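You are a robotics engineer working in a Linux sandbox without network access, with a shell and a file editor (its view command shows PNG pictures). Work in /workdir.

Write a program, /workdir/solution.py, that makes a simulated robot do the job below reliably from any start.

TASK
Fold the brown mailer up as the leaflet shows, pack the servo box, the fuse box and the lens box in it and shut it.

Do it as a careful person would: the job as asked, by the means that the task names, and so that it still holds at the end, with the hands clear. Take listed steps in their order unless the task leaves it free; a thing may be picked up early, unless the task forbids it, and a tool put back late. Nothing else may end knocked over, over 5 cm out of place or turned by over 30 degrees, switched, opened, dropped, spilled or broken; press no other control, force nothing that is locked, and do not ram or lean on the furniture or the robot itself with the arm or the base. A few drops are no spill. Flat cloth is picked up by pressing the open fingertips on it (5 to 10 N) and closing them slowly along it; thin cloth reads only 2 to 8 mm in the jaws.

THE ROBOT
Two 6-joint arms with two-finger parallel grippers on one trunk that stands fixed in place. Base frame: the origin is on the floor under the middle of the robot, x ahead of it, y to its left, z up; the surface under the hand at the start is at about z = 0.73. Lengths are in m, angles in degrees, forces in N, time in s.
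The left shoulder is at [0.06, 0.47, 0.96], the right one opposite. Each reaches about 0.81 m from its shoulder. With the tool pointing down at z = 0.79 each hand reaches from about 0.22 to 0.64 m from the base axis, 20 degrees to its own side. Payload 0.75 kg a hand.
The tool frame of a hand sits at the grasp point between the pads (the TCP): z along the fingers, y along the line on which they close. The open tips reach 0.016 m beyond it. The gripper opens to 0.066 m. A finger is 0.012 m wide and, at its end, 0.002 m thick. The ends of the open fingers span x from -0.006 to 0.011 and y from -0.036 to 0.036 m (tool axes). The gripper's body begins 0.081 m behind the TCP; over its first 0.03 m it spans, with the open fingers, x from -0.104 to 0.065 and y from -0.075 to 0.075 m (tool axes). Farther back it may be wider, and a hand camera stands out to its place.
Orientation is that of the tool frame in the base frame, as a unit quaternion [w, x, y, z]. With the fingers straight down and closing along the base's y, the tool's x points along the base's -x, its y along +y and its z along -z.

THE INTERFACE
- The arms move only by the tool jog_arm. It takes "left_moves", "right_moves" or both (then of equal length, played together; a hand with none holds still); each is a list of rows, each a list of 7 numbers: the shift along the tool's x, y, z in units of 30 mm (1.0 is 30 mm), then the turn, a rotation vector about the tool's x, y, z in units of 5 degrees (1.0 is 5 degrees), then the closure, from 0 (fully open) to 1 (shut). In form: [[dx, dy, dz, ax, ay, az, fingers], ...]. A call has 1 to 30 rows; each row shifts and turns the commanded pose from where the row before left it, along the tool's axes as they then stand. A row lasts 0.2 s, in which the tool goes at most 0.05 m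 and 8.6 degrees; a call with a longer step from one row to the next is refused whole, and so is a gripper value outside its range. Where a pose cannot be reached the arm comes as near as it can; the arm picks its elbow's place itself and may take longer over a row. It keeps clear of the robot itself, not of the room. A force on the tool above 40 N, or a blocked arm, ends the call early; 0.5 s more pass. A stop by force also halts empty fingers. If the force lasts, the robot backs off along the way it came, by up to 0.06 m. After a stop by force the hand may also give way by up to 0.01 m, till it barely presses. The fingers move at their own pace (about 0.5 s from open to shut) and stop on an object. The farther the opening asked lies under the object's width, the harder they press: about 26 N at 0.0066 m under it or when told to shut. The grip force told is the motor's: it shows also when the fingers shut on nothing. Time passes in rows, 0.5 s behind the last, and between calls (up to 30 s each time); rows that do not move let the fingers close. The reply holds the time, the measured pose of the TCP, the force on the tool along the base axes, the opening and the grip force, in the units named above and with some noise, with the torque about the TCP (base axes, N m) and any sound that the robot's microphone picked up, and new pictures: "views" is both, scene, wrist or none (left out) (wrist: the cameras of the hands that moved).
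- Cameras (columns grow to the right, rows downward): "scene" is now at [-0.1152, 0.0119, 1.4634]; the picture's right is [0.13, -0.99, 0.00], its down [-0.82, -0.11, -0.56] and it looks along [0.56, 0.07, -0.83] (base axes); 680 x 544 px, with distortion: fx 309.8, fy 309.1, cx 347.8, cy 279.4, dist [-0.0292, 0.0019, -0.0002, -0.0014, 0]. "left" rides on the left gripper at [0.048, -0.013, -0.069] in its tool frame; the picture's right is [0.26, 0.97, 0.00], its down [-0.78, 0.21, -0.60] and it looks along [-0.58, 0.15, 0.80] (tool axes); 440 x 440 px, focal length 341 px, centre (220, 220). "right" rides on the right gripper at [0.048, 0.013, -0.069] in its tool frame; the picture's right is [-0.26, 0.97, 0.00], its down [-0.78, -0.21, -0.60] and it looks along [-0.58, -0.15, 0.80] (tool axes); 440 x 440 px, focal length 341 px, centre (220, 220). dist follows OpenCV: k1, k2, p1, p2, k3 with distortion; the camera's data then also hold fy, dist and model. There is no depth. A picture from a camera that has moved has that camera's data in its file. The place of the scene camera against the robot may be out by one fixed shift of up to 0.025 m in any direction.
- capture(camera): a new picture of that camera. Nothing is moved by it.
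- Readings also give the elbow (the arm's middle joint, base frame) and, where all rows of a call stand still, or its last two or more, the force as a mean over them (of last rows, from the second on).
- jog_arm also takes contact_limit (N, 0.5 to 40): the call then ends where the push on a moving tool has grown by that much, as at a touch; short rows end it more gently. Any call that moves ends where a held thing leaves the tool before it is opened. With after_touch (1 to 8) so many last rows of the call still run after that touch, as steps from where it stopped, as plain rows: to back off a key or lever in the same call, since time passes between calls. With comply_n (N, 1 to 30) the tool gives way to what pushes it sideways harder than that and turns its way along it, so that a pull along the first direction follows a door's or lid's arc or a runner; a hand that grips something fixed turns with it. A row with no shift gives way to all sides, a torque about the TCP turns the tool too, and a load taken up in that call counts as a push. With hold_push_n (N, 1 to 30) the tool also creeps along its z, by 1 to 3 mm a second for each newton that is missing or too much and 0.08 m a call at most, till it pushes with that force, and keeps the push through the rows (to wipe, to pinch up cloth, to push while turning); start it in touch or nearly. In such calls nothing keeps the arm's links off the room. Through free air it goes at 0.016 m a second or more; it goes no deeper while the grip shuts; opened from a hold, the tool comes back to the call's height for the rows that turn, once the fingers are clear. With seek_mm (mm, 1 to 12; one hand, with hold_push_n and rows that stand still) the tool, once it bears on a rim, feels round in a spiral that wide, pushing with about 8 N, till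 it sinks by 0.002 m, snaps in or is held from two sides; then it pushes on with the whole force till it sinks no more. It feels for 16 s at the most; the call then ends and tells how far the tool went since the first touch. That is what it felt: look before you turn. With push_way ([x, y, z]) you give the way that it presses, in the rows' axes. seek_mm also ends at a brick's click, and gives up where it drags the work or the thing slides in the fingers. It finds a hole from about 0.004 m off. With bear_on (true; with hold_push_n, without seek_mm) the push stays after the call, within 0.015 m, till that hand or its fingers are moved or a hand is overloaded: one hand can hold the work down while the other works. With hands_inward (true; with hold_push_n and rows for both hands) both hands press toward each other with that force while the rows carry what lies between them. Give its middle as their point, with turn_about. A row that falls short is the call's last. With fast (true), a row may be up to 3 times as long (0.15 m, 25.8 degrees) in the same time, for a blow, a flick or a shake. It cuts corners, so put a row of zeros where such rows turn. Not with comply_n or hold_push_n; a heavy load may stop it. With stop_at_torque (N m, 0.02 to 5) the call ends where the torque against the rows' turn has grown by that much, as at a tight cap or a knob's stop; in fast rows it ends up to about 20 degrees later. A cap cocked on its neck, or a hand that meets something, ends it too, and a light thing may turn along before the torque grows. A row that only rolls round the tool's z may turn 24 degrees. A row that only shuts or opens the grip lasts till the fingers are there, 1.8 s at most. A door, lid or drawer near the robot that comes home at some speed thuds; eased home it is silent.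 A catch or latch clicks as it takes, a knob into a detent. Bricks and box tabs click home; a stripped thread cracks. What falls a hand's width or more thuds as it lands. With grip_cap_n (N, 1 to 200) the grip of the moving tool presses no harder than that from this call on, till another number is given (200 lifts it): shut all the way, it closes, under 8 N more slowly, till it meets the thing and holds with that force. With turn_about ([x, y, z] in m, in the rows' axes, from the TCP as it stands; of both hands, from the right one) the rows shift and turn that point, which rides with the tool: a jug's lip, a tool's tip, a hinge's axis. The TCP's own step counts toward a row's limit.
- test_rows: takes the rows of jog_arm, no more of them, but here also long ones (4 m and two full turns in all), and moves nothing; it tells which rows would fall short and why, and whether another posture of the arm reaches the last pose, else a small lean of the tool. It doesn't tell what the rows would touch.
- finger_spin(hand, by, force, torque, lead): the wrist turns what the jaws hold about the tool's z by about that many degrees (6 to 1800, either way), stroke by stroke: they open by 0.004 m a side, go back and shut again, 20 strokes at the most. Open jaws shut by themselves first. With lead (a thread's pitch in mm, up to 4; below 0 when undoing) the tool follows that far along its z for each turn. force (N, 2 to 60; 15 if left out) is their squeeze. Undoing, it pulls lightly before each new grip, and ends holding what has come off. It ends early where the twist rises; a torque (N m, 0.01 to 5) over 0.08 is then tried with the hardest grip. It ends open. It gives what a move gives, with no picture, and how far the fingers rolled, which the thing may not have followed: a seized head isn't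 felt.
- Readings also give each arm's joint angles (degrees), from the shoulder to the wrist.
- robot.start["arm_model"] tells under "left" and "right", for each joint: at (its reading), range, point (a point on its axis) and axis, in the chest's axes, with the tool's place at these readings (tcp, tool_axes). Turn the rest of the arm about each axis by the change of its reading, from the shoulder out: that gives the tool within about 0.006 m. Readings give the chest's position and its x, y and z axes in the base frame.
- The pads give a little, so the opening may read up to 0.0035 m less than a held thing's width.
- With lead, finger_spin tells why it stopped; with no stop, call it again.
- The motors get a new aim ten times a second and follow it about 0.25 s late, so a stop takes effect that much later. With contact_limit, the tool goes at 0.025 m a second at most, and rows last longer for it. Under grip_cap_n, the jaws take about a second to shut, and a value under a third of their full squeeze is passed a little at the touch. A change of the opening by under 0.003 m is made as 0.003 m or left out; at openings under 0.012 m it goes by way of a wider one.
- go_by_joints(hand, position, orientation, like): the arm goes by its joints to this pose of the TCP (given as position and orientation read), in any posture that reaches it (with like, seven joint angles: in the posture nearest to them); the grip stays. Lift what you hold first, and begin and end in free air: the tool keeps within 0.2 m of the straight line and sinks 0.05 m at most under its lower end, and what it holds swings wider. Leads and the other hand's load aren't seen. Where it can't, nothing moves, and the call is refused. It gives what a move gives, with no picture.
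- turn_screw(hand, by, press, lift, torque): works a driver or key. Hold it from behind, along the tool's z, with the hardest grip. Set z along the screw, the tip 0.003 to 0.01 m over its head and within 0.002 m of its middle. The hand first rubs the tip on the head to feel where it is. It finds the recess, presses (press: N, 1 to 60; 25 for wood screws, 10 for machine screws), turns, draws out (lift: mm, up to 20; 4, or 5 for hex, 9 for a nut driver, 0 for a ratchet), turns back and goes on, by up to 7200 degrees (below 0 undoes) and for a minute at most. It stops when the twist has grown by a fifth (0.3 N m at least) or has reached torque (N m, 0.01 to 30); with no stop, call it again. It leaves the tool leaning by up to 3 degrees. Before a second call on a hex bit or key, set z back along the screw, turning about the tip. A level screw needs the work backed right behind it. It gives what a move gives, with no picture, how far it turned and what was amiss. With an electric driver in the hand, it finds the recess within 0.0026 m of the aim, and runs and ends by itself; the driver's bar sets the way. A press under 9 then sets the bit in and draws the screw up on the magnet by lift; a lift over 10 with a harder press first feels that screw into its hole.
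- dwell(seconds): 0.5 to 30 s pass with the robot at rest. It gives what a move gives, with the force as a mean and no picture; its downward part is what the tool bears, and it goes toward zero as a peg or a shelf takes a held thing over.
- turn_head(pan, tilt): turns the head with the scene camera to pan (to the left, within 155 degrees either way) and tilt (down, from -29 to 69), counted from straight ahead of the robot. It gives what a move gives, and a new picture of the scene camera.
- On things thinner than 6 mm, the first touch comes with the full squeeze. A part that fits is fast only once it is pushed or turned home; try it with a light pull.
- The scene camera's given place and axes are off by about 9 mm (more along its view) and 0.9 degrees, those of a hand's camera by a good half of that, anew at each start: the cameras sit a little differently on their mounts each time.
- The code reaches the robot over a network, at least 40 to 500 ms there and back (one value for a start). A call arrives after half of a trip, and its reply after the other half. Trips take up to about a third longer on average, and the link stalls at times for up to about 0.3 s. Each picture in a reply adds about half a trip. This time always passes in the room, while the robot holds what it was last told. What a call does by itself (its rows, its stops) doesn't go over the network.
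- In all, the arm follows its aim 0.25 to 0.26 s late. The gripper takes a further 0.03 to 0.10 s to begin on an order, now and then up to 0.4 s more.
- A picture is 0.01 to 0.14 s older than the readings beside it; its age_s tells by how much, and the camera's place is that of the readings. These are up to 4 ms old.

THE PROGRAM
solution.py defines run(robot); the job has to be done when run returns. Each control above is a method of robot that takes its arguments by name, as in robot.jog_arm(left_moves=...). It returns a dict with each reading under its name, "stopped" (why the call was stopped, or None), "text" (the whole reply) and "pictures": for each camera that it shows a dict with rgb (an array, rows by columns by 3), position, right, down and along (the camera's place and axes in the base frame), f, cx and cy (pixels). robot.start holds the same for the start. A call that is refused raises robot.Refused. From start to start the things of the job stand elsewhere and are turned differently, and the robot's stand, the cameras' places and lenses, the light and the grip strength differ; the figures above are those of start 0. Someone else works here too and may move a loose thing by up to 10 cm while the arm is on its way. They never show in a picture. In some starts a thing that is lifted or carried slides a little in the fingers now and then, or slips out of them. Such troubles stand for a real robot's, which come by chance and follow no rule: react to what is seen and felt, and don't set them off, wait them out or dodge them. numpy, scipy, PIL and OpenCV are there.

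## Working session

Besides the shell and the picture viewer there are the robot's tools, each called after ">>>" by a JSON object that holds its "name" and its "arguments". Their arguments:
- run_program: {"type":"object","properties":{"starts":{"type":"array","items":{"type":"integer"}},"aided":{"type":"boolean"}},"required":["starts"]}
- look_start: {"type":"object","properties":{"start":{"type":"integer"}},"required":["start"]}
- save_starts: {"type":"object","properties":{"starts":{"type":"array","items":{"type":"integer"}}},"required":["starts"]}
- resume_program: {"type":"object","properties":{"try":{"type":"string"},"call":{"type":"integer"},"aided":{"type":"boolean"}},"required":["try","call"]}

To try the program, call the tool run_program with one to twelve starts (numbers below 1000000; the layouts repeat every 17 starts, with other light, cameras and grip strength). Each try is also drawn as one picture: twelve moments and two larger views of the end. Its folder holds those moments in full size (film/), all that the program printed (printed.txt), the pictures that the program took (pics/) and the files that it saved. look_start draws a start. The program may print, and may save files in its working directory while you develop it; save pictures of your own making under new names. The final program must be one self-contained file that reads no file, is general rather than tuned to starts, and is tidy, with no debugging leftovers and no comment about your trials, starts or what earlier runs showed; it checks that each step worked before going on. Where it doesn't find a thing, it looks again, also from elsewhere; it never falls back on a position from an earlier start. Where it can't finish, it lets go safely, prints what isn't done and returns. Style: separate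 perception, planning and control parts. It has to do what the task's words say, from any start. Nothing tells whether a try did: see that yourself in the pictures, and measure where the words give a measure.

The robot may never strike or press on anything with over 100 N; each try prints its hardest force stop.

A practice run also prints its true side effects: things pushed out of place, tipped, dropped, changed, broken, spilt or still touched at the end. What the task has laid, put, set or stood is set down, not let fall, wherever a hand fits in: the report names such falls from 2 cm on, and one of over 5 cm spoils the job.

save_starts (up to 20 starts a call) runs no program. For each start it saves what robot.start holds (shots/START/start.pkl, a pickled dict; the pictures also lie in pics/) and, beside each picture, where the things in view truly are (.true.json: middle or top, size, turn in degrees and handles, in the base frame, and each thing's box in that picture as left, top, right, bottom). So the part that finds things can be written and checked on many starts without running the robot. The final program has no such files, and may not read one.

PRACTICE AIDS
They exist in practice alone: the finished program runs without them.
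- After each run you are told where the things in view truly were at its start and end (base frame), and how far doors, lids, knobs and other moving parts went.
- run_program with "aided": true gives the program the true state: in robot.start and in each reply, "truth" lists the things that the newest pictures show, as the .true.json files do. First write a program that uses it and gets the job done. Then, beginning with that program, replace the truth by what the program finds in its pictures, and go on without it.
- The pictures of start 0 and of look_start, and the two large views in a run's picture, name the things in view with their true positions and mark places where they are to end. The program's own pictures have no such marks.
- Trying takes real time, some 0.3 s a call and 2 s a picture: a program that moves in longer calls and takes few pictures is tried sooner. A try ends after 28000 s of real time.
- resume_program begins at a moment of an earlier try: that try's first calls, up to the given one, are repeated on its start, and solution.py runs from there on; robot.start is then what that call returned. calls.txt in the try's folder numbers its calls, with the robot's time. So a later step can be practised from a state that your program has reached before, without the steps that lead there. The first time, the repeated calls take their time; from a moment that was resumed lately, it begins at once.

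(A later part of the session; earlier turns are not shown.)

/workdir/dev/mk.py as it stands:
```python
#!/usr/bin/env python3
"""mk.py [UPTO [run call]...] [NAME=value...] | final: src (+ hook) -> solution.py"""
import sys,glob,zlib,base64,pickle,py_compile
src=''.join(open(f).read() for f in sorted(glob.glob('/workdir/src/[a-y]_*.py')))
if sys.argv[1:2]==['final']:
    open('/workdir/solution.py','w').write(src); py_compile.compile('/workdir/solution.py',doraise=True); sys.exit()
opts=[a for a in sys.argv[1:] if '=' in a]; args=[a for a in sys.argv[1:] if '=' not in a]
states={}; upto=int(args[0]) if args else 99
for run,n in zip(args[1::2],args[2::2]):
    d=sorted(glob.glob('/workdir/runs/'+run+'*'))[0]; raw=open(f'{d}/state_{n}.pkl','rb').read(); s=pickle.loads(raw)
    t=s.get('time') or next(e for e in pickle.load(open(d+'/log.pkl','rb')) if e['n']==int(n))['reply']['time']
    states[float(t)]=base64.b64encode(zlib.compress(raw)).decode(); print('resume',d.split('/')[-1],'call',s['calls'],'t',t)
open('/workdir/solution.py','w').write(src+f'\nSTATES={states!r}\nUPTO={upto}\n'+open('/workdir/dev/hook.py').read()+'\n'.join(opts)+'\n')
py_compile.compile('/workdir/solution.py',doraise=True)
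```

```bash
cd /workdir; python3 dev/mk.py final; wc -l solution.py; grep -n "truth\|open(\|pickle\|STATES\|UPTO\|print(" solution.py; python3 -m pyflakes solution.py 2>&1 | head; cp solution.py /tmp/final_v2.py; head -40 solution.py
```

```text
2762 solution.py
1914:                print(f"While trying to {aim}: {failure}.")
2758:        print("The mailer is folded, packed and shut.")
2760:        print(f"Stopped: {failure}. Not done: {'; '.join(name for name, _ in steps)}.")
python3.13: No module named pyflakes
import contextlib
import copy
import heapq
import itertools
import re
from collections import namedtuple

import cv2
import numpy as np
from scipy.ndimage import map_coordinates
from scipy.spatial import ConvexHull, cKDTree
from scipy.spatial.transform import Rotation

# ----------------------------------------------------------------------------
# Geometry and arm kinematics
# ----------------------------------------------------------------------------

MM = 0.001
TABLE = 0.73
PLATE_FRONT, PLATE_TOP = 0.18, 0.83  # the plate that carries the arms
X, Y, Z = np.eye(3)
DOWN = np.diag([-1.0, 1.0, -1.0])
SIDE = {"left": 1, "right": -1}
OTHER = {"left": "right", "right": "left"}


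class Failure(Exception):
    """A step that cannot be completed."""


class NoWay(Failure):
    """A move that cannot be planned; nothing has moved."""


def vec(*values):
    return np.array(values, float)


def unit(vectors):
    return vectors / (np.linalg.norm(vectors, axis=-1, keepdims=True) + 1e-12)
```

>>> {"name": "run_program", "arguments": {"starts": [300,301,302,303,304,305,306,307,308,309,310,311]}}

```text
start 300: the program ran to its end; ended at 2140 s after 821 calls; force stops 0; side effects: none; picture: runs/108_start300/film.png
truly, at the start (base frame, m): brown mailer middle [0.3, 0.184, 0.731], turned -114.0 degrees; servo box middle [0.326, -0.127, 0.739], turned -19.0 degrees; brown mailer inside top [0.303, 0.182, 0.733], turned -114.0 degrees; fuse box middle [0.284, 0.432, 0.739], turned -134.0 degrees; lens box middle [0.463, 0.411, 0.739], turned 69.0 degrees; brown mailer right back ear middle [0.33, 0.044, 0.731], turned to 0.0 degrees (shut 90.0, open 0.0); brown mailer right wall top middle [0.236, 0.042, 0.731], turned to 0.0 degrees (shut 90.0, open 0.0); brown mailer right outer wall middle [0.249, 0.072, 0.731], turned to -0.0 degrees (shut 90.0, open 0.0); brown mailer right inner wall middle [0.222, 0.012, 0.731], turned to 0.0 degrees (shut 90.0, open 0.0); brown mailer right lid wing middle [0.413, 0.019, 0.731], turned to 0.0 degrees (shut 90.0, open 0.0); brown mailer back wall middle [0.378, 0.148, 0.731], turned to -0.0 degrees (shut 90.0, open 0.0); measuring glass middle [0.355, 0.53, 0.763], turned -70.0 degrees; brown mailer lid middle [0.455, 0.114, 0.731], turned to -0.0 degrees (shut 90.0, open 0.0); brown mailer front wall middle [0.222, 0.219, 0.731], turned to 0.0 degrees (shut 90.0, open 0.0);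 hopper cover middle [0.25, 0.595, 0.742], turned -90.0 degrees; brown mailer tuck flap middle [0.529, 0.081, 0.731], turned to -0.0 degrees (shut 90.0, open 0.0)
truly, at the end (base frame, m): brown mailer middle [0.38, 0.06, 0.731], turned -88.0 degrees; measuring glass middle [0.355, 0.53, 0.763], turned -70.0 degrees; hopper cover middle [0.25, 0.595, 0.742], turned -90.0 degrees; brown mailer left wall top middle [0.378, 0.15, 0.791], turned to 84.2 degrees (shut 90.0, open 0.0); glass cradle middle [0.46, 0.535, 0.742], turned -90.0 degrees; brown mailer left outer wall middle [0.378, 0.153, 0.761], turned to 89.6 degrees (shut 90.0, open 0.0); brown mailer left inner wall middle [0.378, 0.146, 0.762], turned to 95.0 degrees (shut 90.0, open 0.0); brown mailer left lid wing middle [0.379, 0.137, 0.767], turned to 102.8 degrees (shut 90.0, open 0.0); brown mailer left back ear middle [0.409, 0.15, 0.759], turned to 89.5 degrees (shut 90.0, open 0.0); clamp knob middle [0.23, 0.715, 0.741], turned -90.0 degrees; swing arm middle [0.309, 0.712, 0.741], turned -96.0 degrees; brown mailer lid middle [0.381, 0.06, 0.788], turned to 91.5 degrees (shut 90.0, open 0.0); brown mailer front wall middle [0.323, 0.058, 0.761], turned to 89.5 degrees (shut 90.0, open 0.0); stand base middle [0.44, 0.705, 0.741], turned -90.0 degrees; brown mailer right wall top middle [0.383, -0.031, 0.791], turned to 90.0 degrees (shut 90.0, open 0.0); brown mailer back wall middle [0.436, 0.061, 0.761], turned to 90.9 degrees (shut 90.0, open 0.0)
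truly, parts that move: brown mailer right back ear turns from 90 (shut) to 0 (open) degrees: 0 at the start, -4 to 151.5 on the way, 89.5 at the end; brown mailer right wall top turns from 90 (shut) to 0 (open) degrees: 0 at the start, -0.7 to 98.2 on the way, 90 at the end; brown mailer right outer wall turns from 90 (shut) to 0 (open) degrees: -0 at the start, -6 to 90.7 on the way, 89.5 at the end; brown mailer right inner wall turns from 90 (shut) to 0 (open) degrees: 0 at the start, 0 to 110.4 on the way, 89.3 at the end; brown mailer right lid wing turns from 90 (shut) to 0 (open) degrees: 0 at the start, 0 to 172 on the way, 102.8 at the end; brown mailer back wall turns from 90 (shut) to 0 (open) degrees: -0 at the start, -0.2 to 137.3 on the way, 90.9 at the end; brown mailer lid turns from 90 (shut) to 0 (open) degrees: -0 at the start, -1.7 to 91.5 on the way, 91.5 at the end; brown mailer front wall turns from 90 (shut) to 0 (open) degrees: 0 at the start, 0 to 137.7 on the way, 89.5 at the end
While trying to lock the left wall: a joint of the right arm is at its end.
The mailer is folded, packed and shut.

start 301: the program ran to its end; ended at 2014 s after 779 calls; force stops 0; side effects: none; picture: runs/108_start301/film.png
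truly, at the start (base frame, m): brown mailer middle [0.286, -0.045, 0.731], turned -78.0 degrees; servo box middle [0.477, -0.236, 0.739], turned 81.0 degrees; brown mailer inside top [0.29, -0.045, 0.733], turned -78.0 degrees; fuse box middle [0.238, 0.276, 0.739], turned 42.0 degrees; lens box middle [0.391, 0.171, 0.739], turned -156.0 degrees; brown mailer right back ear middle [0.392, -0.141, 0.731], turned to 0.0 degrees (shut 90.0, open 0.0); brown mailer right lid wing middle [0.475, -0.113, 0.731], turned to 0.0 degrees (shut 90.0, open 0.0); brown mailer right outer wall middle [0.311, -0.166, 0.731], turned to -0.0 degrees (shut 90.0, open 0.0); brown mailer right wall top middle [0.317, -0.198, 0.731], turned to 0.0 degrees (shut 90.0, open 0.0); brown mailer back wall middle [0.37, -0.028, 0.731], turned to -0.0 degrees (shut 90.0, open 0.0); brown mailer right inner wall middle [0.324, -0.23, 0.731], turned to 0.0 degrees (shut 90.0, open 0.0); brown mailer left back ear middle [0.346, 0.084, 0.731], turned to 0.0 degrees (shut 90.0, open 0.0); brown mailer left wall top middle [0.255, 0.107, 0.731], turned to 0.0 degrees (shut 90.0, open 0.0); brown mailer left inner wall middle [0.248, 0.139, 0.731], turned to 0.0 degrees (shut 90.0, open 0.0); brown mailer lid middle [0.453, -0.011, 0.731], turned to -0.0 degrees (shut 90.0, open 0.0); brown mailer left outer wall middle [0.261, 0.075, 0.731], turned to -0.0 degrees (shut 90.0, open 0.0)
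truly, at the end (base frame, m): brown mailer middle [0.376, -0.027, 0.731], turned -89.0 degrees; servo box middle [0.384, -0.06, 0.742], turned -177.0 degrees; brown mailer inside top [0.38, -0.027, 0.733], turned -89.0 degrees; fuse box middle [0.401, -0.003, 0.742], turned -88.0 degrees; lens box middle [0.358, -0.005, 0.742], turned -88.0 degrees; measuring glass middle [0.355, 0.38, 0.763], turned -70.0 degrees; hopper cover middle [0.25, 0.445, 0.742], turned -90.0 degrees; clamp knob middle [0.23, 0.565, 0.741], turned -90.0 degrees; swing arm middle [0.309, 0.562, 0.741], turned -96.0 degrees; glass cradle middle [0.46, 0.385, 0.742], turned -90.0 degrees; stand base middle [0.44, 0.555, 0.741], turned -90.0 degrees; brown mailer right wall top middle [0.379, -0.117, 0.791], turned to 84.0 degrees (shut 90.0, open 0.0); brown mailer right outer wall middle [0.379, -0.12, 0.761], turned to 89.6 degrees (shut 90.0, open 0.0); brown mailer right inner wall middle [0.378, -0.113, 0.762], turned to 95.2 degrees (shut 90.0, open 0.0); brown mailer right lid wing middle [0.379, -0.104, 0.767], turned to 102.8 degrees (shut 90.0, open 0.0); brown mailer right back ear middle [0.41, -0.116, 0.759], turned to 89.5 degrees (shut 90.0, open 0.0)
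truly, parts that move: brown mailer right back ear turns from 90 (shut) to 0 (open) degrees: 0 at the start, -1.2 to 153 on the way, 89.5 at the end; brown mailer right lid wing turns from 90 (shut) to 0 (open) degrees: 0 at the start, -23.5 to 172 on the way, 102.8 at the end; brown mailer right outer wall turns from 90 (shut) to 0 (open) degrees: -0 at the start, -0.2 to 90.8 on the way, 89.6 at the end; brown mailer right wall top turns from 90 (shut) to 0 (open) degrees: 0 at the start, -0.4 to 98.4 on the way, 84 at the end; brown mailer back wall turns from 90 (shut) to 0 (open) degrees: -0 at the start, -0.1 to 136.7 on the way, 90.9 at the end; brown mailer right inner wall turns from 90 (shut) to 0 (open) degrees: 0 at the start, 0 to 110.4 on the way, 95.2 at the end; brown mailer left back ear turns from 90 (shut) to 0 (open) degrees: 0 at the start, -3.1 to 152.3 on the way, 89.5 at the end; brown mailer left wall top turns from 90 (shut) to 0 (open) degrees: 0 at the start, -0.5 to 98.3 on the way, 92.7 at the end
The mailer is folded, packed and shut.

start 302: the program ran to its end; ended at 1954 s after 779 calls; force stops 0; side effects: none; picture: runs/108_start302/film.png
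truly, at the start (base frame, m): brown mailer middle [0.256, 0.061, 0.731], turned -86.0 degrees; servo box middle [0.302, -0.264, 0.739], turned -111.0 degrees; brown mailer inside top [0.26, 0.061, 0.733], turned -86.0 degrees; fuse box middle [0.251, 0.341, 0.739], turned 63.0 degrees; lens box middle [0.48, 0.257, 0.739], turned -28.0 degrees; measuring glass middle [0.355, 0.38, 0.763], turned -70.0 degrees; brown mailer right back ear middle [0.348, -0.049, 0.731], turned to 0.0 degrees (shut 90.0, open 0.0); brown mailer right outer wall middle [0.264, -0.062, 0.731], turned to -0.0 degrees (shut 90.0, open 0.0); brown mailer right lid wing middle [0.434, -0.032, 0.731], turned to 0.0 degrees (shut 90.0, open 0.0); brown mailer right wall top middle [0.266, -0.095, 0.731], turned to 0.0 degrees (shut 90.0, open 0.0); brown mailer right inner wall middle [0.268, -0.127, 0.731], turned to 0.0 degrees (shut 90.0, open 0.0); glass cradle middle [0.46, 0.385, 0.742], turned -90.0 degrees; brown mailer back wall middle [0.342, 0.066, 0.731], turned to -0.0 degrees (shut 90.0, open 0.0); brown mailer left inner wall middle [0.245, 0.249, 0.731], turned to 0.0 degrees (shut 90.0, open 0.0); hopper cover middle [0.25, 0.445, 0.742], turned -90.0 degrees; brown mailer lid middle [0.426, 0.071, 0.731], turned to -0.0 degrees (shut 90.0, open 0.0)
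truly, at the end (base frame, m): brown mailer middle [0.38, -0.029, 0.731], turned -89.0 degrees; servo box middle [0.392, -0.064, 0.742], turned 0.0 degrees; brown mailer inside top [0.384, -0.029, 0.733], turned -89.0 degrees; fuse box middle [0.409, -0.003, 0.742], turned -90.0 degrees; lens box middle [0.363, -0.005, 0.742], turned 92.0 degrees; measuring glass middle [0.355, 0.38, 0.763], turned -70.0 degrees; hopper cover middle [0.25, 0.445, 0.742], turned -90.0 degrees; clamp knob middle [0.23, 0.565, 0.741], turned -90.0 degrees; swing arm middle [0.309, 0.562, 0.741], turned -96.0 degrees; glass cradle middle [0.46, 0.385, 0.742], turned -90.0 degrees; stand base middle [0.44, 0.555, 0.741], turned -90.0 degrees; brown mailer right wall top middle [0.382, -0.12, 0.791], turned to 83.3 degrees (shut 90.0, open 0.0); brown mailer right outer wall middle [0.382, -0.123, 0.761], turned to 89.6 degrees (shut 90.0, open 0.0); brown mailer right inner wall middle [0.382, -0.116, 0.762], turned to 96.0 degrees (shut 90.0, open 0.0); brown mailer right lid wing middle [0.382, -0.107, 0.767], turned to 102.8 degrees (shut 90.0, open 0.0); brown mailer right back ear middle [0.413, -0.119, 0.759], turned to 89.5 degrees (shut 90.0, open 0.0)
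truly, parts that move: brown mailer right back ear turns from 90 (shut) to 0 (open) degrees: 0 at the start, -1.3 to 150.7 on the way, 89.5 at the end; brown mailer right outer wall turns from 90 (shut) to 0 (open) degrees: -0 at the start, -0.3 to 90.6 on the way, 89.6 at the end; brown mailer right lid wing turns from 90 (shut) to 0 (open) degrees: 0 at the start, -22.9 to 172 on the way, 102.8 at the end; brown mailer right wall top turns from 90 (shut) to 0 (open) degrees: 0 at the start, -0.4 to 98.2 on the way, 83.3 at the end; brown mailer right inner wall turns from 90 (shut) to 0 (open) degrees: 0 at the start, 0 to 111.5 on the way, 96 at the end; brown mailer back wall turns from 90 (shut) to 0 (open) degrees: -0 at the start, -0.1 to 137 on the way, 91 at the end; brown mailer left inner wall turns from 90 (shut) to 0 (open) degrees: 0 at the start, 0 to 110.4 on the way, 87.5 at the end; brown mailer lid turns from 90 (shut) to 0 (open) degrees: -0 at the start, -2 to 91.4 on the way, 91.3 at the end
The mailer is folded, packed and shut.

start 303: the program ran to its end; ended at 1972 s after 789 calls; force stops 0; side effects: none; picture: runs/108_start303/film.png
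truly, at the start (base frame, m): brown mailer middle [0.32, 0.096, 0.731], turned -120.0 degrees; servo box middle [0.301, -0.168, 0.739], turned -28.0 degrees; brown mailer inside top [0.324, 0.094, 0.733], turned -120.0 degrees; fuse box middle [0.288, 0.327, 0.739], turned 176.0 degrees; lens box middle [0.375, 0.372, 0.739], turned 64.0 degrees; brown mailer right outer wall middle [0.258, -0.01, 0.731], turned to -0.0 degrees (shut 90.0, open 0.0); brown mailer right wall top middle [0.241, -0.039, 0.731], turned to 0.0 degrees (shut 90.0, open 0.0); brown mailer right back ear middle [0.335, -0.046, 0.731], turned to 0.0 degrees (shut 90.0, open 0.0); brown mailer right inner wall middle [0.225, -0.067, 0.731], turned to 0.0 degrees (shut 90.0, open 0.0); brown mailer back wall middle [0.395, 0.052, 0.731], turned to -0.0 degrees (shut 90.0, open 0.0); brown mailer front wall middle [0.246, 0.139, 0.731], turned to 0.0 degrees (shut 90.0, open 0.0); brown mailer right lid wing middle [0.416, -0.08, 0.731], turned to 0.0 degrees (shut 90.0, open 0.0); brown mailer lid middle [0.467, 0.009, 0.731], turned to -0.0 degrees (shut 90.0, open 0.0); brown mailer left outer wall middle [0.382, 0.202, 0.731], turned to -0.0 degrees (shut 90.0, open 0.0); brown mailer left back ear middle [0.451, 0.152, 0.731], turned to 0.0 degrees (shut 90.0, open 0.0); brown mailer left front ear middle [0.305, 0.238, 0.731], turned to -0.0 degrees (shut 90.0, open 0.0)
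truly, at the end (base frame, m): measuring glass middle [0.405, 0.48, 0.763], turned -70.0 degrees; hopper cover middle [0.3, 0.545, 0.742], turned -90.0 degrees; glass cradle middle [0.51, 0.485, 0.742], turned -90.0 degrees; clamp knob middle [0.28, 0.665, 0.741], turned -90.0 degrees; brown mailer left wall top middle [0.379, 0.105, 0.791], turned to 83.1 degrees (shut 90.0, open 0.0); swing arm middle [0.359, 0.662, 0.741], turned -96.0 degrees; brown mailer left outer wall middle [0.379, 0.108, 0.761], turned to 89.6 degrees (shut 90.0, open 0.0); brown mailer left inner wall middle [0.378, 0.101, 0.762], turned to 96.1 degrees (shut 90.0, open 0.0); brown mailer right wall top middle [0.377, -0.075, 0.79], turned to 92.9 degrees (shut 90.0, open 0.0); brown mailer left lid wing middle [0.379, 0.092, 0.767], turned to 102.8 degrees (shut 90.0, open 0.0); brown mailer left back ear middle [0.41, 0.105, 0.759], turned to 89.5 degrees (shut 90.0, open 0.0); brown mailer right outer wall middle [0.377, -0.079, 0.761], turned to 89.5 degrees (shut 90.0, open 0.0); brown mailer right inner wall middle [0.377, -0.072, 0.761], turned to 86.4 degrees (shut 90.0, open 0.0); stand base middle [0.49, 0.655, 0.741], turned -90.0 degrees; brown mailer lid middle [0.379, 0.015, 0.788], turned to 91.5 degrees (shut 90.0, open 0.0); brown mailer front wall middle [0.321, 0.015, 0.761], turned to 89.5 degrees (shut 90.0, open 0.0)
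truly, parts that move: brown mailer right outer wall turns from 90 (shut) to 0 (open) degrees: -0 at the start, -4.1 to 90.7 on the way, 89.5 at the end; brown mailer right wall top turns from 90 (shut) to 0 (open) degrees: 0 at the start, -0.8 to 98.2 on the way, 92.9 at the end; brown mailer right back ear turns from 90 (shut) to 0 (open) degrees: 0 at the start, -4.2 to 153.3 on the way, 89.5 at the end; brown mailer right inner wall turns from 90 (shut) to 0 (open) degrees: 0 at the start, 0 to 107.6 on the way, 86.4 at the end; brown mailer back wall turns from 90 (shut) to 0 (open) degrees: -0 at the start, -0.1 to 137.5 on the way, 90.9 at the end; brown mailer front wall turns from 90 (shut) to 0 (open) degrees: 0 at the start, 0 to 137.4 on the way, 89.5 at the end; brown mailer right lid wing turns from 90 (shut) to 0 (open) degrees: 0 at the start, 0 to 172 on the way, 102.8 at the end; brown mailer lid turns from 90 (shut) to 0 (open) degrees: -0 at the start, -2 to 91.5 on the way, 91.5 at the end
The mailer is folded, packed and shut.

start 304: the program ran to its end; ended at 1844 s after 797 calls; force stops 0; side effects: none; picture: runs/108_start304/film.png
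truly, at the start (base frame, m): brown mailer middle [0.23, 0.191, 0.731], turned -107.0 degrees; servo box middle [0.45, -0.067, 0.739], turned -84.0 degrees; brown mailer inside top [0.234, 0.19, 0.733], turned -107.0 degrees; fuse box middle [0.394, 0.412, 0.739], turned 25.0 degrees; lens box middle [0.439, 0.321, 0.739], turned -70.0 degrees; brown mailer right back ear middle [0.278, 0.057, 0.731], turned to 0.0 degrees (shut 90.0, open 0.0); brown mailer right outer wall middle [0.195, 0.073, 0.731], turned to -0.0 degrees (shut 90.0, open 0.0); brown mailer right wall top middle [0.185, 0.042, 0.731], turned to 0.0 degrees (shut 90.0, open 0.0); brown mailer right lid wing middle [0.364, 0.042, 0.731], turned to 0.0 degrees (shut 90.0, open 0.0); brown mailer right inner wall middle [0.176, 0.011, 0.731], turned to 0.0 degrees (shut 90.0, open 0.0); brown mailer back wall middle [0.313, 0.166, 0.731], turned to -0.0 degrees (shut 90.0, open 0.0); brown mailer lid middle [0.393, 0.142, 0.731], turned to -0.0 degrees (shut 90.0, open 0.0); brown mailer tuck flap middle [0.471, 0.118, 0.731], turned to -0.0 degrees (shut 90.0, open 0.0); brown mailer left wall top middle [0.275, 0.34, 0.731], turned to 0.0 degrees (shut 90.0, open 0.0); brown mailer left outer wall middle [0.266, 0.309, 0.731], turned to -0.0 degrees (shut 90.0, open 0.0); brown mailer left inner wall middle [0.284, 0.371, 0.731], turned to 0.0 degrees (shut 90.0, open 0.0)
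truly, at the end (base frame, m): measuring glass middle [0.305, 0.48, 0.763], turned -70.0 degrees; glass cradle middle [0.41, 0.485, 0.742], turned -90.0 degrees; swing arm middle [0.259, 0.662, 0.741], turned -96.0 degrees; brown mailer left wall top middle [0.379, 0.111, 0.791], turned to 80.2 degrees (shut 90.0, open 0.0); stand base middle [0.39, 0.655, 0.741], turned -90.0 degrees; brown mailer left outer wall middle [0.379, 0.114, 0.761], turned to 89.6 degrees (shut 90.0, open 0.0); brown mailer left inner wall middle [0.379, 0.107, 0.763], turned to 99.0 degrees (shut 90.0, open 0.0); brown mailer left lid wing middle [0.379, 0.098, 0.767], turned to 102.8 degrees (shut 90.0, open 0.0); brown mailer right wall top middle [0.372, -0.07, 0.79], turned to 92.3 degrees (shut 90.0, open 0.0); brown mailer right outer wall middle [0.372, -0.073, 0.761], turned to 89.5 degrees (shut 90.0, open 0.0); brown mailer right inner wall middle [0.372, -0.066, 0.761], turned to 87.1 degrees (shut 90.0, open 0.0); parcel tape roll middle [0.63, 0.34, 0.754], turned 90.0 degrees; chalk box middle [0.57, -0.182, 0.742], turned -86.0 degrees; brown mailer front wall middle [0.319, 0.023, 0.761], turned to 89.5 degrees (shut 90.0, open 0.0); brown mailer lid middle [0.376, 0.021, 0.788], turned to 91.5 degrees (shut 90.0, open 0.0); bean stand leaflet middle [0.599, 0.655, 0.863], turned -90.0 degrees
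truly, parts that move: brown mailer right back ear turns from 90 (shut) to 0 (open) degrees: 0 at the start, -2 to 155 on the way, 89.5 at the end; brown mailer right outer wall turns from 90 (shut) to 0 (open) degrees: -0 at the start, -3.1 to 90.6 on the way, 89.5 at the end; brown mailer right wall top turns from 90 (shut) to 0 (open) degrees: 0 at the start, -0.6 to 98.3 on the way, 92.3 at the end; brown mailer right lid wing turns from 90 (shut) to 0 (open) degrees: 0 at the start, 0 to 172 on the way, 102.7 at the end; brown mailer right inner wall turns from 90 (shut) to 0 (open) degrees: 0 at the start, 0 to 109.8 on the way, 87.1 at the end; brown mailer back wall turns from 90 (shut) to 0 (open) degrees: -0 at the start, -0.1 to 135.9 on the way, 90.9 at the end; brown mailer lid turns from 90 (shut) to 0 (open) degrees: -0 at the start, -1.8 to 91.5 on the way, 91.5 at the end; brown mailer tuck flap turns from 90 (shut) to 0 (open) degrees: -0 at the start, -0 to 108.4 on the way, 88 at the end
While trying to pack the servo box: the servo box does not go down into its place.
The mailer is folded, packed and shut.

start 305: the program ran to its end; ended at 2033 s after 826 calls; force stops 0; side effects: none; picture: runs/108_start305/film.png
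truly, at the start (base frame, m): brown mailer middle [0.257, 0.007, 0.731], turned -92.0 degrees; servo box middle [0.429, -0.212, 0.739], turned -114.0 degrees; brown mailer inside top [0.261, 0.007, 0.733], turned -92.0 degrees; fuse box middle [0.345, 0.297, 0.739], turned -47.0 degrees; lens box middle [0.426, 0.232, 0.739], turned 159.0 degrees; measuring glass middle [0.355, 0.38, 0.763], turned -70.0 degrees; brown mailer left inner wall middle [0.265, 0.195, 0.731], turned to 0.0 degrees (shut 90.0, open 0.0); glass cradle middle [0.46, 0.385, 0.742], turned -90.0 degrees; brown mailer left wall top middle [0.263, 0.163, 0.731], turned to 0.0 degrees (shut 90.0, open 0.0); brown mailer left back ear middle [0.346, 0.118, 0.731], turned to 0.0 degrees (shut 90.0, open 0.0); brown mailer left outer wall middle [0.262, 0.13, 0.731], turned to -0.0 degrees (shut 90.0, open 0.0); brown mailer left lid wing middle [0.432, 0.103, 0.731], turned to 0.0 degrees (shut 90.0, open 0.0); brown mailer back wall middle [0.343, 0.003, 0.731], turned to -0.0 degrees (shut 90.0, open 0.0); brown mailer right outer wall middle [0.251, -0.116, 0.731], turned to -0.0 degrees (shut 90.0, open 0.0); brown mailer right back ear middle [0.336, -0.111, 0.731], turned to 0.0 degrees (shut 90.0, open 0.0); brown mailer right wall top middle [0.25, -0.149, 0.731], turned to 0.0 degrees (shut 90.0, open 0.0)
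truly, at the end (base frame, m): brown mailer middle [0.381, -0.026, 0.731], turned -89.0 degrees; servo box middle [0.392, -0.06, 0.742], turned 1.0 degrees; brown mailer inside top [0.385, -0.026, 0.733], turned -89.0 degrees; fuse box middle [0.409, 0.001, 0.742], turned 92.0 degrees; lens box middle [0.367, -0.002, 0.742], turned 92.0 degrees; measuring glass middle [0.355, 0.38, 0.763], turned -70.0 degrees; hopper cover middle [0.25, 0.445, 0.742], turned -90.0 degrees; clamp knob middle [0.23, 0.565, 0.741], turned -90.0 degrees; swing arm middle [0.309, 0.562, 0.741], turned -96.0 degrees; glass cradle middle [0.46, 0.385, 0.742], turned -90.0 degrees; stand base middle [0.44, 0.555, 0.741], turned -90.0 degrees; brown mailer right wall top middle [0.383, -0.116, 0.791], turned to 86.5 degrees (shut 90.0, open 0.0); brown mailer right outer wall middle [0.383, -0.12, 0.761], turned to 89.5 degrees (shut 90.0, open 0.0); brown mailer right inner wall middle [0.383, -0.113, 0.762], turned to 92.8 degrees (shut 90.0, open 0.0); brown mailer right lid wing middle [0.383, -0.103, 0.767], turned to 102.8 degrees (shut 90.0, open 0.0); brown mailer right back ear middle [0.414, -0.116, 0.759], turned to 89.5 degrees (shut 90.0, open 0.0)
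truly, parts that move: brown mailer left inner wall turns from 90 (shut) to 0 (open) degrees: 0 at the start, 0 to 108.4 on the way, 86.6 at the end; brown mailer left wall top turns from 90 (shut) to 0 (open) degrees: 0 at the start, -2.1 to 98.2 on the way, 92.7 at the end; brown mailer left back ear turns from 90 (shut) to 0 (open) degrees: 0 at the start, -3.1 to 156.5 on the way, 89.5 at the end; brown mailer left outer wall turns from 90 (shut) to 0 (open) degrees: -0 at the start, -4.7 to 90.6 on the way, 89.5 at the end; brown mailer left lid wing turns from 90 (shut) to 0 (open) degrees: 0 at the start, 0 to 172 on the way, 102.8 at the end; brown mailer back wall turns from 90 (shut) to 0 (open) degrees: -0 at the start, -0.1 to 136.8 on the way, 90.9 at the end; brown mailer right outer wall turns from 90 (shut) to 0 (open) degrees: -0 at the start, -0.2 to 90.6 on the way, 89.5 at the end; brown mailer right back ear turns from 90 (shut) to 0 (open) degrees: 0 at the start, -1.2 to 154.2 on the way, 89.5 at the end
The mailer is folded, packed and shut.

start 306: the program ran to its end; ended at 1876 s after 794 calls; force stops 0; side effects: none; picture: runs/108_start306/film.png
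truly, at the start (base frame, m): brown mailer middle [0.343, 0.106, 0.731], turned -91.0 degrees; servo box middle [0.516, -0.097, 0.739], turned -16.0 degrees; brown mailer inside top [0.347, 0.106, 0.733], turned -91.0 degrees; fuse box middle [0.496, 0.279, 0.739], turned 172.0 degrees; lens box middle [0.447, 0.362, 0.739], turned -115.0 degrees; brown mailer right front ear middle [0.256, -0.008, 0.731], turned to -0.0 degrees (shut 90.0, open 0.0); brown mailer right outer wall middle [0.341, -0.017, 0.731], turned to -0.0 degrees (shut 90.0, open 0.0); brown mailer right wall top middle [0.34, -0.05, 0.731], turned to 0.0 degrees (shut 90.0, open 0.0); brown mailer right inner wall middle [0.34, -0.082, 0.731], turned to 0.0 degrees (shut 90.0, open 0.0); brown mailer front wall middle [0.257, 0.107, 0.731], turned to 0.0 degrees (shut 90.0, open 0.0); brown mailer right back ear middle [0.426, -0.01, 0.731], turned to 0.0 degrees (shut 90.0, open 0.0); brown mailer back wall middle [0.429, 0.105, 0.731], turned to -0.0 degrees (shut 90.0, open 0.0); brown mailer right lid wing middle [0.512, 0.0, 0.731], turned to 0.0 degrees (shut 90.0, open 0.0); brown mailer left front ear middle [0.26, 0.222, 0.731], turned to -0.0 degrees (shut 90.0, open 0.0); measuring glass middle [0.405, 0.48, 0.763], turned -70.0 degrees; brown mailer left outer wall middle [0.344, 0.229, 0.731], turned to -0.0 degrees (shut 90.0, open 0.0)
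truly, at the end (base frame, m): brown mailer middle [0.388, 0.016, 0.731], turned -89.0 degrees; measuring glass middle [0.405, 0.48, 0.763], turned -70.0 degrees; hopper cover middle [0.3, 0.545, 0.742], turned -90.0 degrees; glass cradle middle [0.51, 0.485, 0.742], turned -90.0 degrees; clamp knob middle [0.28, 0.665, 0.741], turned -90.0 degrees; brown mailer left wall top middle [0.387, 0.106, 0.791], turned to 83.1 degrees (shut 90.0, open 0.0); swing arm middle [0.359, 0.662, 0.741], turned -96.0 degrees; brown mailer left outer wall middle [0.387, 0.109, 0.761], turned to 89.6 degrees (shut 90.0, open 0.0); brown mailer left inner wall middle [0.387, 0.102, 0.762], turned to 96.1 degrees (shut 90.0, open 0.0); brown mailer left lid wing middle [0.388, 0.093, 0.767], turned to 102.7 degrees (shut 90.0, open 0.0); brown mailer right wall top middle [0.389, -0.075, 0.79], turned to 91.2 degrees (shut 90.0, open 0.0); brown mailer left back ear middle [0.418, 0.106, 0.759], turned to 89.5 degrees (shut 90.0, open 0.0); brown mailer right outer wall middle [0.389, -0.078, 0.761], turned to 89.5 degrees (shut 90.0, open 0.0); brown mailer right inner wall middle [0.389, -0.071, 0.761], turned to 88.1 degrees (shut 90.0, open 0.0); stand base middle [0.49, 0.655, 0.741], turned -90.0 degrees; brown mailer lid middle [0.388, 0.016, 0.788], turned to 91.5 degrees (shut 90.0, open 0.0)
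truly, parts that move: brown mailer right front ear turns from 90 (shut) to 0 (open) degrees: -0 at the start, -1.7 to 167.7 on the way, 89.5 at the end; brown mailer right outer wall turns from 90 (shut) to 0 (open) degrees: -0 at the start, -1.2 to 90.8 on the way, 89.5 at the end; brown mailer right wall top turns from 90 (shut) to 0 (open) degrees: 0 at the start, -0.6 to 98.4 on the way, 91.2 at the end; brown mailer right inner wall turns from 90 (shut) to 0 (open) degrees: 0 at the start, 0 to 109.8 on the way, 88.1 at the end; brown mailer front wall turns from 90 (shut) to 0 (open) degrees: 0 at the start, 0 to 135.9 on the way, 89.5 at the end; brown mailer right back ear turns from 90 (shut) to 0 (open) degrees: 0 at the start, -3.9 to 151.7 on the way, 89.5 at the end; brown mailer back wall turns from 90 (shut) to 0 (open) degrees: -0 at the start, -0.1 to 91.3 on the way, 90.9 at the end; brown mailer right lid wing turns from 90 (shut) to 0 (open) degrees: 0 at the start, 0 to 172 on the way, 102.8 at the end
The mailer is folded, packed and shut.

start 307: the program ran to its end; ended at 2113 s after 808 calls; force stops 0; side effects: none; picture: runs/108_start307/film.png
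truly, at the start (base frame, m): brown mailer middle [0.271, 0.008, 0.731], turned -80.0 degrees; servo box middle [0.427, -0.268, 0.739], turned 32.0 degrees; brown mailer inside top [0.275, 0.009, 0.733], turned -80.0 degrees; fuse box middle [0.395, 0.26, 0.739], turned 176.0 degrees; lens box middle [0.242, 0.288, 0.739], turned 130.0 degrees; brown mailer right outer wall middle [0.291, -0.113, 0.731], turned to -0.0 degrees (shut 90.0, open 0.0); brown mailer right wall top middle [0.297, -0.146, 0.731], turned to 0.0 degrees (shut 90.0, open 0.0); brown mailer right front ear middle [0.206, -0.119, 0.731], turned to -0.0 degrees (shut 90.0, open 0.0); brown mailer right back ear middle [0.373, -0.091, 0.731], turned to 0.0 degrees (shut 90.0, open 0.0); brown mailer right inner wall middle [0.302, -0.178, 0.731], turned to 0.0 degrees (shut 90.0, open 0.0); brown mailer back wall middle [0.356, 0.022, 0.731], turned to -0.0 degrees (shut 90.0, open 0.0); brown mailer right lid wing middle [0.457, -0.066, 0.731], turned to 0.0 degrees (shut 90.0, open 0.0); brown mailer lid middle [0.439, 0.036, 0.731], turned to -0.0 degrees (shut 90.0, open 0.0); brown mailer left outer wall middle [0.25, 0.129, 0.731], turned to -0.0 degrees (shut 90.0, open 0.0); brown mailer left back ear middle [0.335, 0.135, 0.731], turned to 0.0 degrees (shut 90.0, open 0.0); brown mailer left lid wing middle [0.423, 0.139, 0.731], turned to 0.0 degrees (shut 90.0, open 0.0)
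truly, at the end (base frame, m): brown mailer middle [0.379, -0.032, 0.731], turned -89.0 degrees; servo box middle [0.384, -0.066, 0.742], turned -179.0 degrees; brown mailer inside top [0.383, -0.032, 0.733], turned -89.0 degrees; fuse box middle [0.405, -0.005, 0.742], turned 91.0 degrees; lens box middle [0.364, -0.005, 0.742], turned 90.0 degrees; measuring glass middle [0.355, 0.38, 0.763], turned -70.0 degrees; hopper cover middle [0.25, 0.445, 0.742], turned -90.0 degrees; clamp knob middle [0.23, 0.565, 0.741], turned -90.0 degrees; swing arm middle [0.309, 0.562, 0.741], turned -96.0 degrees; glass cradle middle [0.46, 0.385, 0.742], turned -90.0 degrees; stand base middle [0.44, 0.555, 0.741], turned -90.0 degrees; brown mailer right wall top middle [0.379, -0.122, 0.791], turned to 87.9 degrees (shut 90.0, open 0.0); brown mailer right outer wall middle [0.379, -0.126, 0.761], turned to 89.5 degrees (shut 90.0, open 0.0); brown mailer right inner wall middle [0.379, -0.119, 0.762], turned to 91.4 degrees (shut 90.0, open 0.0); brown mailer right lid wing middle [0.38, -0.109, 0.767], turned to 102.8 degrees (shut 90.0, open 0.0); brown mailer right back ear middle [0.41, -0.122, 0.759], turned to 89.5 degrees (shut 90.0, open 0.0)
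truly, parts that move: brown mailer right outer wall turns from 90 (shut) to 0 (open) degrees: -0 at the start, -0.2 to 90.6 on the way, 89.5 at the end; brown mailer right wall top turns from 90 (shut) to 0 (open) degrees: 0 at the start, -1.8 to 98.1 on the way, 87.9 at the end; brown mailer right front ear turns from 90 (shut) to 0 (open) degrees: -0 at the start, -5.1 to 157.1 on the way, 89.5 at the end; brown mailer right back ear turns from 90 (shut) to 0 (open) degrees: 0 at the start, -1.2 to 154.4 on the way, 89.5 at the end; brown mailer right inner wall turns from 90 (shut) to 0 (open) degrees: 0 at the start, 0 to 103.3 on the way, 91.4 at the end; brown mailer back wall turns from 90 (shut) to 0 (open) degrees: -0 at the start, -0.1 to 137.5 on the way, 90.9 at the end; brown mailer right lid wing turns from 90 (shut) to 0 (open) degrees: 0 at the start, -22.9 to 172 on the way, 102.8 at the end; brown mailer lid turns from 90 (shut) to 0 (open) degrees: -0 at the start, -1.7 to 91.5 on the way, 91.5 at the end
While trying to lock the right wall: a joint of the left arm is at its end.
The mailer is folded, packed and shut.

start 308: the program ran to its end; ended at 2264 s after 860 calls; force stops 0; side effects: none; picture: runs/108_start308/film.png
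truly, at the start (base frame, m): brown mailer middle [0.318, -0.035, 0.731], turned -114.0 degrees; servo box middle [0.349, -0.276, 0.739], turned 32.0 degrees; brown mailer inside top [0.322, -0.036, 0.733], turned -114.0 degrees; fuse box middle [0.408, 0.239, 0.739], turned 119.0 degrees; lens box middle [0.269, 0.169, 0.739], turned 66.0 degrees; brown mailer right lid wing middle [0.433, -0.199, 0.731], turned to 0.0 degrees (shut 90.0, open 0.0); brown mailer right back ear middle [0.349, -0.174, 0.731], turned to 0.0 degrees (shut 90.0, open 0.0); brown mailer lid middle [0.474, -0.104, 0.731], turned to -0.0 degrees (shut 90.0, open 0.0); brown mailer back wall middle [0.397, -0.069, 0.731], turned to -0.0 degrees (shut 90.0, open 0.0); brown mailer tuck flap middle [0.548, -0.136, 0.731], turned to -0.0 degrees (shut 90.0, open 0.0); brown mailer right outer wall middle [0.268, -0.147, 0.731], turned to -0.0 degrees (shut 90.0, open 0.0); brown mailer right wall top middle [0.255, -0.177, 0.731], turned to 0.0 degrees (shut 90.0, open 0.0); brown mailer right inner wall middle [0.242, -0.207, 0.731], turned to 0.0 degrees (shut 90.0, open 0.0); brown mailer left lid wing middle [0.517, -0.009, 0.731], turned to 0.0 degrees (shut 90.0, open 0.0); brown mailer left front ear middle [0.288, 0.105, 0.731], turned to -0.0 degrees (shut 90.0, open 0.0); brown mailer left inner wall middle [0.395, 0.137, 0.731], turned to 0.0 degrees (shut 90.0, open 0.0)
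truly, at the end (base frame, m): brown mailer middle [0.377, -0.03, 0.731], turned -90.0 degrees; servo box middle [0.382, -0.064, 0.742], turned -178.0 degrees; brown mailer inside top [0.381, -0.03, 0.733], turned -90.0 degrees; fuse box middle [0.402, -0.005, 0.742], turned -91.0 degrees; lens box middle [0.36, -0.008, 0.742], turned -89.0 degrees; measuring glass middle [0.355, 0.38, 0.763], turned -70.0 degrees; hopper cover middle [0.25, 0.445, 0.742], turned -90.0 degrees; clamp knob middle [0.23, 0.565, 0.741], turned -90.0 degrees; swing arm middle [0.309, 0.562, 0.741], turned -96.0 degrees; glass cradle middle [0.46, 0.385, 0.742], turned -90.0 degrees; stand base middle [0.44, 0.555, 0.741], turned -90.0 degrees; brown mailer right wall top middle [0.378, -0.12, 0.791], turned to 86.3 degrees (shut 90.0, open 0.0); brown mailer right outer wall middle [0.378, -0.123, 0.761], turned to 89.5 degrees (shut 90.0, open 0.0); brown mailer right inner wall middle [0.378, -0.116, 0.762], turned to 93.0 degrees (shut 90.0, open 0.0); brown mailer right lid wing middle [0.378, -0.107, 0.767], turned to 102.8 degrees (shut 90.0, open 0.0); brown mailer right back ear middle [0.409, -0.12, 0.759], turned to 89.5 degrees (shut 90.0, open 0.0)
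truly, parts that move: brown mailer right lid wing turns from 90 (shut) to 0 (open) degrees: 0 at the start, -23.4 to 172 on the way, 102.8 at the end; brown mailer right back ear turns from 90 (shut) to 0 (open) degrees: 0 at the start, -1.2 to 155.2 on the way, 89.5 at the end; brown mailer lid turns from 90 (shut) to 0 (open) degrees: -0 at the start, -1.8 to 91.5 on the way, 91.5 at the end; brown mailer back wall turns from 90 (shut) to 0 (open) degrees: -0 at the start, -0.1 to 137 on the way, 90.9 at the end; brown mailer tuck flap turns from 90 (shut) to 0 (open) degrees: -0 at the start, -0 to 108.3 on the way, 88 at the end; brown mailer right outer wall turns from 90 (shut) to 0 (open) degrees: -0 at the start, -0.4 to 90.5 on the way, 89.5 at the end; brown mailer right wall top turns from 90 (shut) to 0 (open) degrees: 0 at the start, -3.3 to 98.1 on the way, 86.3 at the end; brown mailer right inner wall turns from 90 (shut) to 0 (open) degrees: 0 at the start, 0 to 110.5 on the way, 93 at the end
The mailer is folded, packed and shut.

start 309: the program ran to its end; ended at 1955 s after 803 calls; force stops 1, the hardest at 40 N; side effects: none; picture: runs/108_start309/film.png
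truly, at the start (base frame, m): brown mailer middle [0.277, 0.036, 0.731], turned -106.0 degrees; servo box middle [0.373, -0.202, 0.739], turned -158.0 degrees; brown mailer inside top [0.281, 0.035, 0.733], turned -106.0 degrees; fuse box middle [0.292, 0.298, 0.739], turned -170.0 degrees; lens box middle [0.476, 0.29, 0.739], turned 120.0 degrees; brown mailer left inner wall middle [0.329, 0.217, 0.731], turned to 0.0 degrees (shut 90.0, open 0.0); brown mailer left wall top middle [0.32, 0.186, 0.731], turned to 0.0 degrees (shut 90.0, open 0.0); brown mailer left outer wall middle [0.311, 0.155, 0.731], turned to -0.0 degrees (shut 90.0, open 0.0); brown mailer right outer wall middle [0.243, -0.082, 0.731], turned to -0.0 degrees (shut 90.0, open 0.0); brown mailer right back ear middle [0.327, -0.097, 0.731], turned to 0.0 degrees (shut 90.0, open 0.0); brown mailer left back ear middle [0.39, 0.124, 0.731], turned to 0.0 degrees (shut 90.0, open 0.0); brown mailer right wall top middle [0.234, -0.113, 0.731], turned to 0.0 degrees (shut 90.0, open 0.0); brown mailer back wall middle [0.36, 0.013, 0.731], turned to -0.0 degrees (shut 90.0, open 0.0); brown mailer left front ear middle [0.227, 0.17, 0.731], turned to -0.0 degrees (shut 90.0, open 0.0); brown mailer right inner wall middle [0.225, -0.145, 0.731], turned to 0.0 degrees (shut 90.0, open 0.0); measuring glass middle [0.355, 0.43, 0.763], turned -70.0 degrees
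truly, at the end (base frame, m): measuring glass middle [0.355, 0.43, 0.763], turned -70.0 degrees; hopper cover middle [0.25, 0.495, 0.742], turned -90.0 degrees; glass cradle middle [0.46, 0.435, 0.742], turned -90.0 degrees; clamp knob middle [0.23, 0.615, 0.741], turned -90.0 degrees; swing arm middle [0.309, 0.612, 0.741], turned -96.0 degrees; stand base middle [0.44, 0.605, 0.741], turned -90.0 degrees; brown mailer left wall top middle [0.385, 0.103, 0.791], turned to 87.9 degrees (shut 90.0, open 0.0); brown mailer left outer wall middle [0.385, 0.106, 0.761], turned to 89.5 degrees (shut 90.0, open 0.0); brown mailer left inner wall middle [0.385, 0.099, 0.762], turned to 91.4 degrees (shut 90.0, open 0.0); brown mailer right wall top middle [0.379, -0.077, 0.791], turned to 89.0 degrees (shut 90.0, open 0.0); brown mailer left lid wing middle [0.386, 0.09, 0.767], turned to 102.8 degrees (shut 90.0, open 0.0); brown mailer right outer wall middle [0.379, -0.081, 0.761], turned to 89.5 degrees (shut 90.0, open 0.0); brown mailer right inner wall middle [0.379, -0.074, 0.762], turned to 90.3 degrees (shut 90.0, open 0.0); stopper rod middle [0.358, 0.79, 0.806], turned -90.0 degrees; brown mailer front wall middle [0.326, 0.015, 0.761], turned to 89.5 degrees (shut 90.0, open 0.0); brown mailer lid middle [0.383, 0.013, 0.788], turned to 91.5 degrees (shut 90.0, open 0.0)
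truly, parts that move: brown mailer left inner wall turns from 90 (shut) to 0 (open) degrees: 0 at the start, 0 to 104.1 on the way, 91.4 at the end; brown mailer left wall top turns from 90 (shut) to 0 (open) degrees: 0 at the start, -0.4 to 98.1 on the way, 87.9 at the end; brown mailer left outer wall turns from 90 (shut) to 0 (open) degrees: -0 at the start, -0.6 to 90.6 on the way, 89.5 at the end; brown mailer right outer wall turns from 90 (shut) to 0 (open) degrees: -0 at the start, -2.2 to 90.7 on the way, 89.5 at the end; brown mailer right back ear turns from 90 (shut) to 0 (open) degrees: 0 at the start, -4.4 to 153 on the way, 89.5 at the end; brown mailer left back ear turns from 90 (shut) to 0 (open) degrees: 0 at the start, -1.2 to 152.1 on the way, 89.5 at the end; brown mailer right wall top turns from 90 (shut) to 0 (open) degrees: 0 at the start, -0.9 to 98 on the way, 89 at the end; brown mailer back wall turns from 90 (shut) to 0 (open) degrees: -0 at the start, -0.1 to 137.6 on the way, 90.9 at the end
While trying to fold the left wing part: a move was cut short (stopped in row 2 (left hand): the force on the tool passed its limit at 40 N (the readings are from after the stop); the commanded pose is now the measured one).
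The mailer is folded, packed and shut.

start 310: the program ran to its end; ended at 2075 s after 769 calls; force stops 0; side effects: none; picture: runs/108_start310/film.png
truly, at the start (base frame, m): brown mailer middle [0.306, 0.06, 0.731], turned -89.0 degrees; servo box middle [0.438, -0.231, 0.739], turned -18.0 degrees; brown mailer inside top [0.31, 0.06, 0.733], turned -89.0 degrees; fuse box middle [0.296, 0.344, 0.739], turned -11.0 degrees; lens box middle [0.403, 0.298, 0.739], turned 87.0 degrees; brown mailer right outer wall middle [0.307, -0.063, 0.731], turned to -0.0 degrees (shut 90.0, open 0.0); brown mailer right wall top middle [0.307, -0.096, 0.731], turned to 0.0 degrees (shut 90.0, open 0.0); brown mailer right front ear middle [0.222, -0.056, 0.731], turned to -0.0 degrees (shut 90.0, open 0.0); measuring glass middle [0.405, 0.43, 0.763], turned -70.0 degrees; brown mailer right inner wall middle [0.308, -0.129, 0.731], turned to 0.0 degrees (shut 90.0, open 0.0); brown mailer right back ear middle [0.392, -0.054, 0.731], turned to 0.0 degrees (shut 90.0, open 0.0); brown mailer front wall middle [0.22, 0.059, 0.731], turned to 0.0 degrees (shut 90.0, open 0.0); brown mailer back wall middle [0.392, 0.06, 0.731], turned to -0.0 degrees (shut 90.0, open 0.0); glass cradle middle [0.51, 0.435, 0.742], turned -90.0 degrees; brown mailer left inner wall middle [0.304, 0.248, 0.731], turned to 0.0 degrees (shut 90.0, open 0.0); brown mailer left back ear middle [0.39, 0.175, 0.731], turned to 0.0 degrees (shut 90.0, open 0.0)
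truly, at the end (base frame, m): brown mailer middle [0.379, 0.023, 0.731], turned -92.0 degrees; measuring glass middle [0.405, 0.43, 0.763], turned -70.0 degrees; hopper cover middle [0.3, 0.495, 0.742], turned -90.0 degrees; clamp knob middle [0.28, 0.615, 0.741], turned -90.0 degrees; swing arm middle [0.359, 0.612, 0.741], turned -96.0 degrees; glass cradle middle [0.51, 0.435, 0.742], turned -90.0 degrees; brown mailer left wall top middle [0.382, 0.113, 0.79], turned to 90.6 degrees (shut 90.0, open 0.0); brown mailer left outer wall middle [0.383, 0.116, 0.761], turned to 89.5 degrees (shut 90.0, open 0.0); brown mailer left inner wall middle [0.382, 0.109, 0.761], turned to 88.7 degrees (shut 90.0, open 0.0); brown mailer left lid wing middle [0.383, 0.1, 0.767], turned to 102.9 degrees (shut 90.0, open 0.0); stand base middle [0.49, 0.605, 0.741], turned -90.0 degrees; brown mailer right wall top middle [0.375, -0.067, 0.791], turned to 90.1 degrees (shut 90.0, open 0.0); brown mailer right outer wall middle [0.375, -0.071, 0.761], turned to 89.5 degrees (shut 90.0, open 0.0); brown mailer right inner wall middle [0.375, -0.063, 0.761], turned to 89.2 degrees (shut 90.0, open 0.0); brown mailer front wall middle [0.322, 0.025, 0.761], turned to 89.5 degrees (shut 90.0, open 0.0); brown mailer lid middle [0.379, 0.023, 0.788], turned to 91.5 degrees (shut 90.0, open 0.0)
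truly, parts that move: brown mailer right outer wall turns from 90 (shut) to 0 (open) degrees: -0 at the start, -3.2 to 90.5 on the way, 89.5 at the end; brown mailer right wall top turns from 90 (shut) to 0 (open) degrees: 0 at the start, -0.7 to 98.3 on the way, 90.1 at the end; brown mailer right front ear turns from 90 (shut) to 0 (open) degrees: -0 at the start, -2.5 to 160.8 on the way, 89.5 at the end; brown mailer right inner wall turns from 90 (shut) to 0 (open) degrees: 0 at the start, 0 to 109.5 on the way, 89.2 at the end; brown mailer right back ear turns from 90 (shut) to 0 (open) degrees: 0 at the start, -4.3 to 151.9 on the way, 89.5 at the end; brown mailer front wall turns from 90 (shut) to 0 (open) degrees: 0 at the start, 0 to 136.6 on the way, 89.5 at the end; brown mailer back wall turns from 90 (shut) to 0 (open) degrees: -0 at the start, -0.1 to 137.6 on the way, 90.9 at the end; brown mailer left inner wall turns from 90 (shut) to 0 (open) degrees: 0 at the start, 0 to 105 on the way, 88.7 at the end
The mailer is folded, packed and shut.

start 311: the program ran to its end; ended at 2045 s after 789 calls; force stops 0; side effects: none; picture: runs/108_start311/film.png
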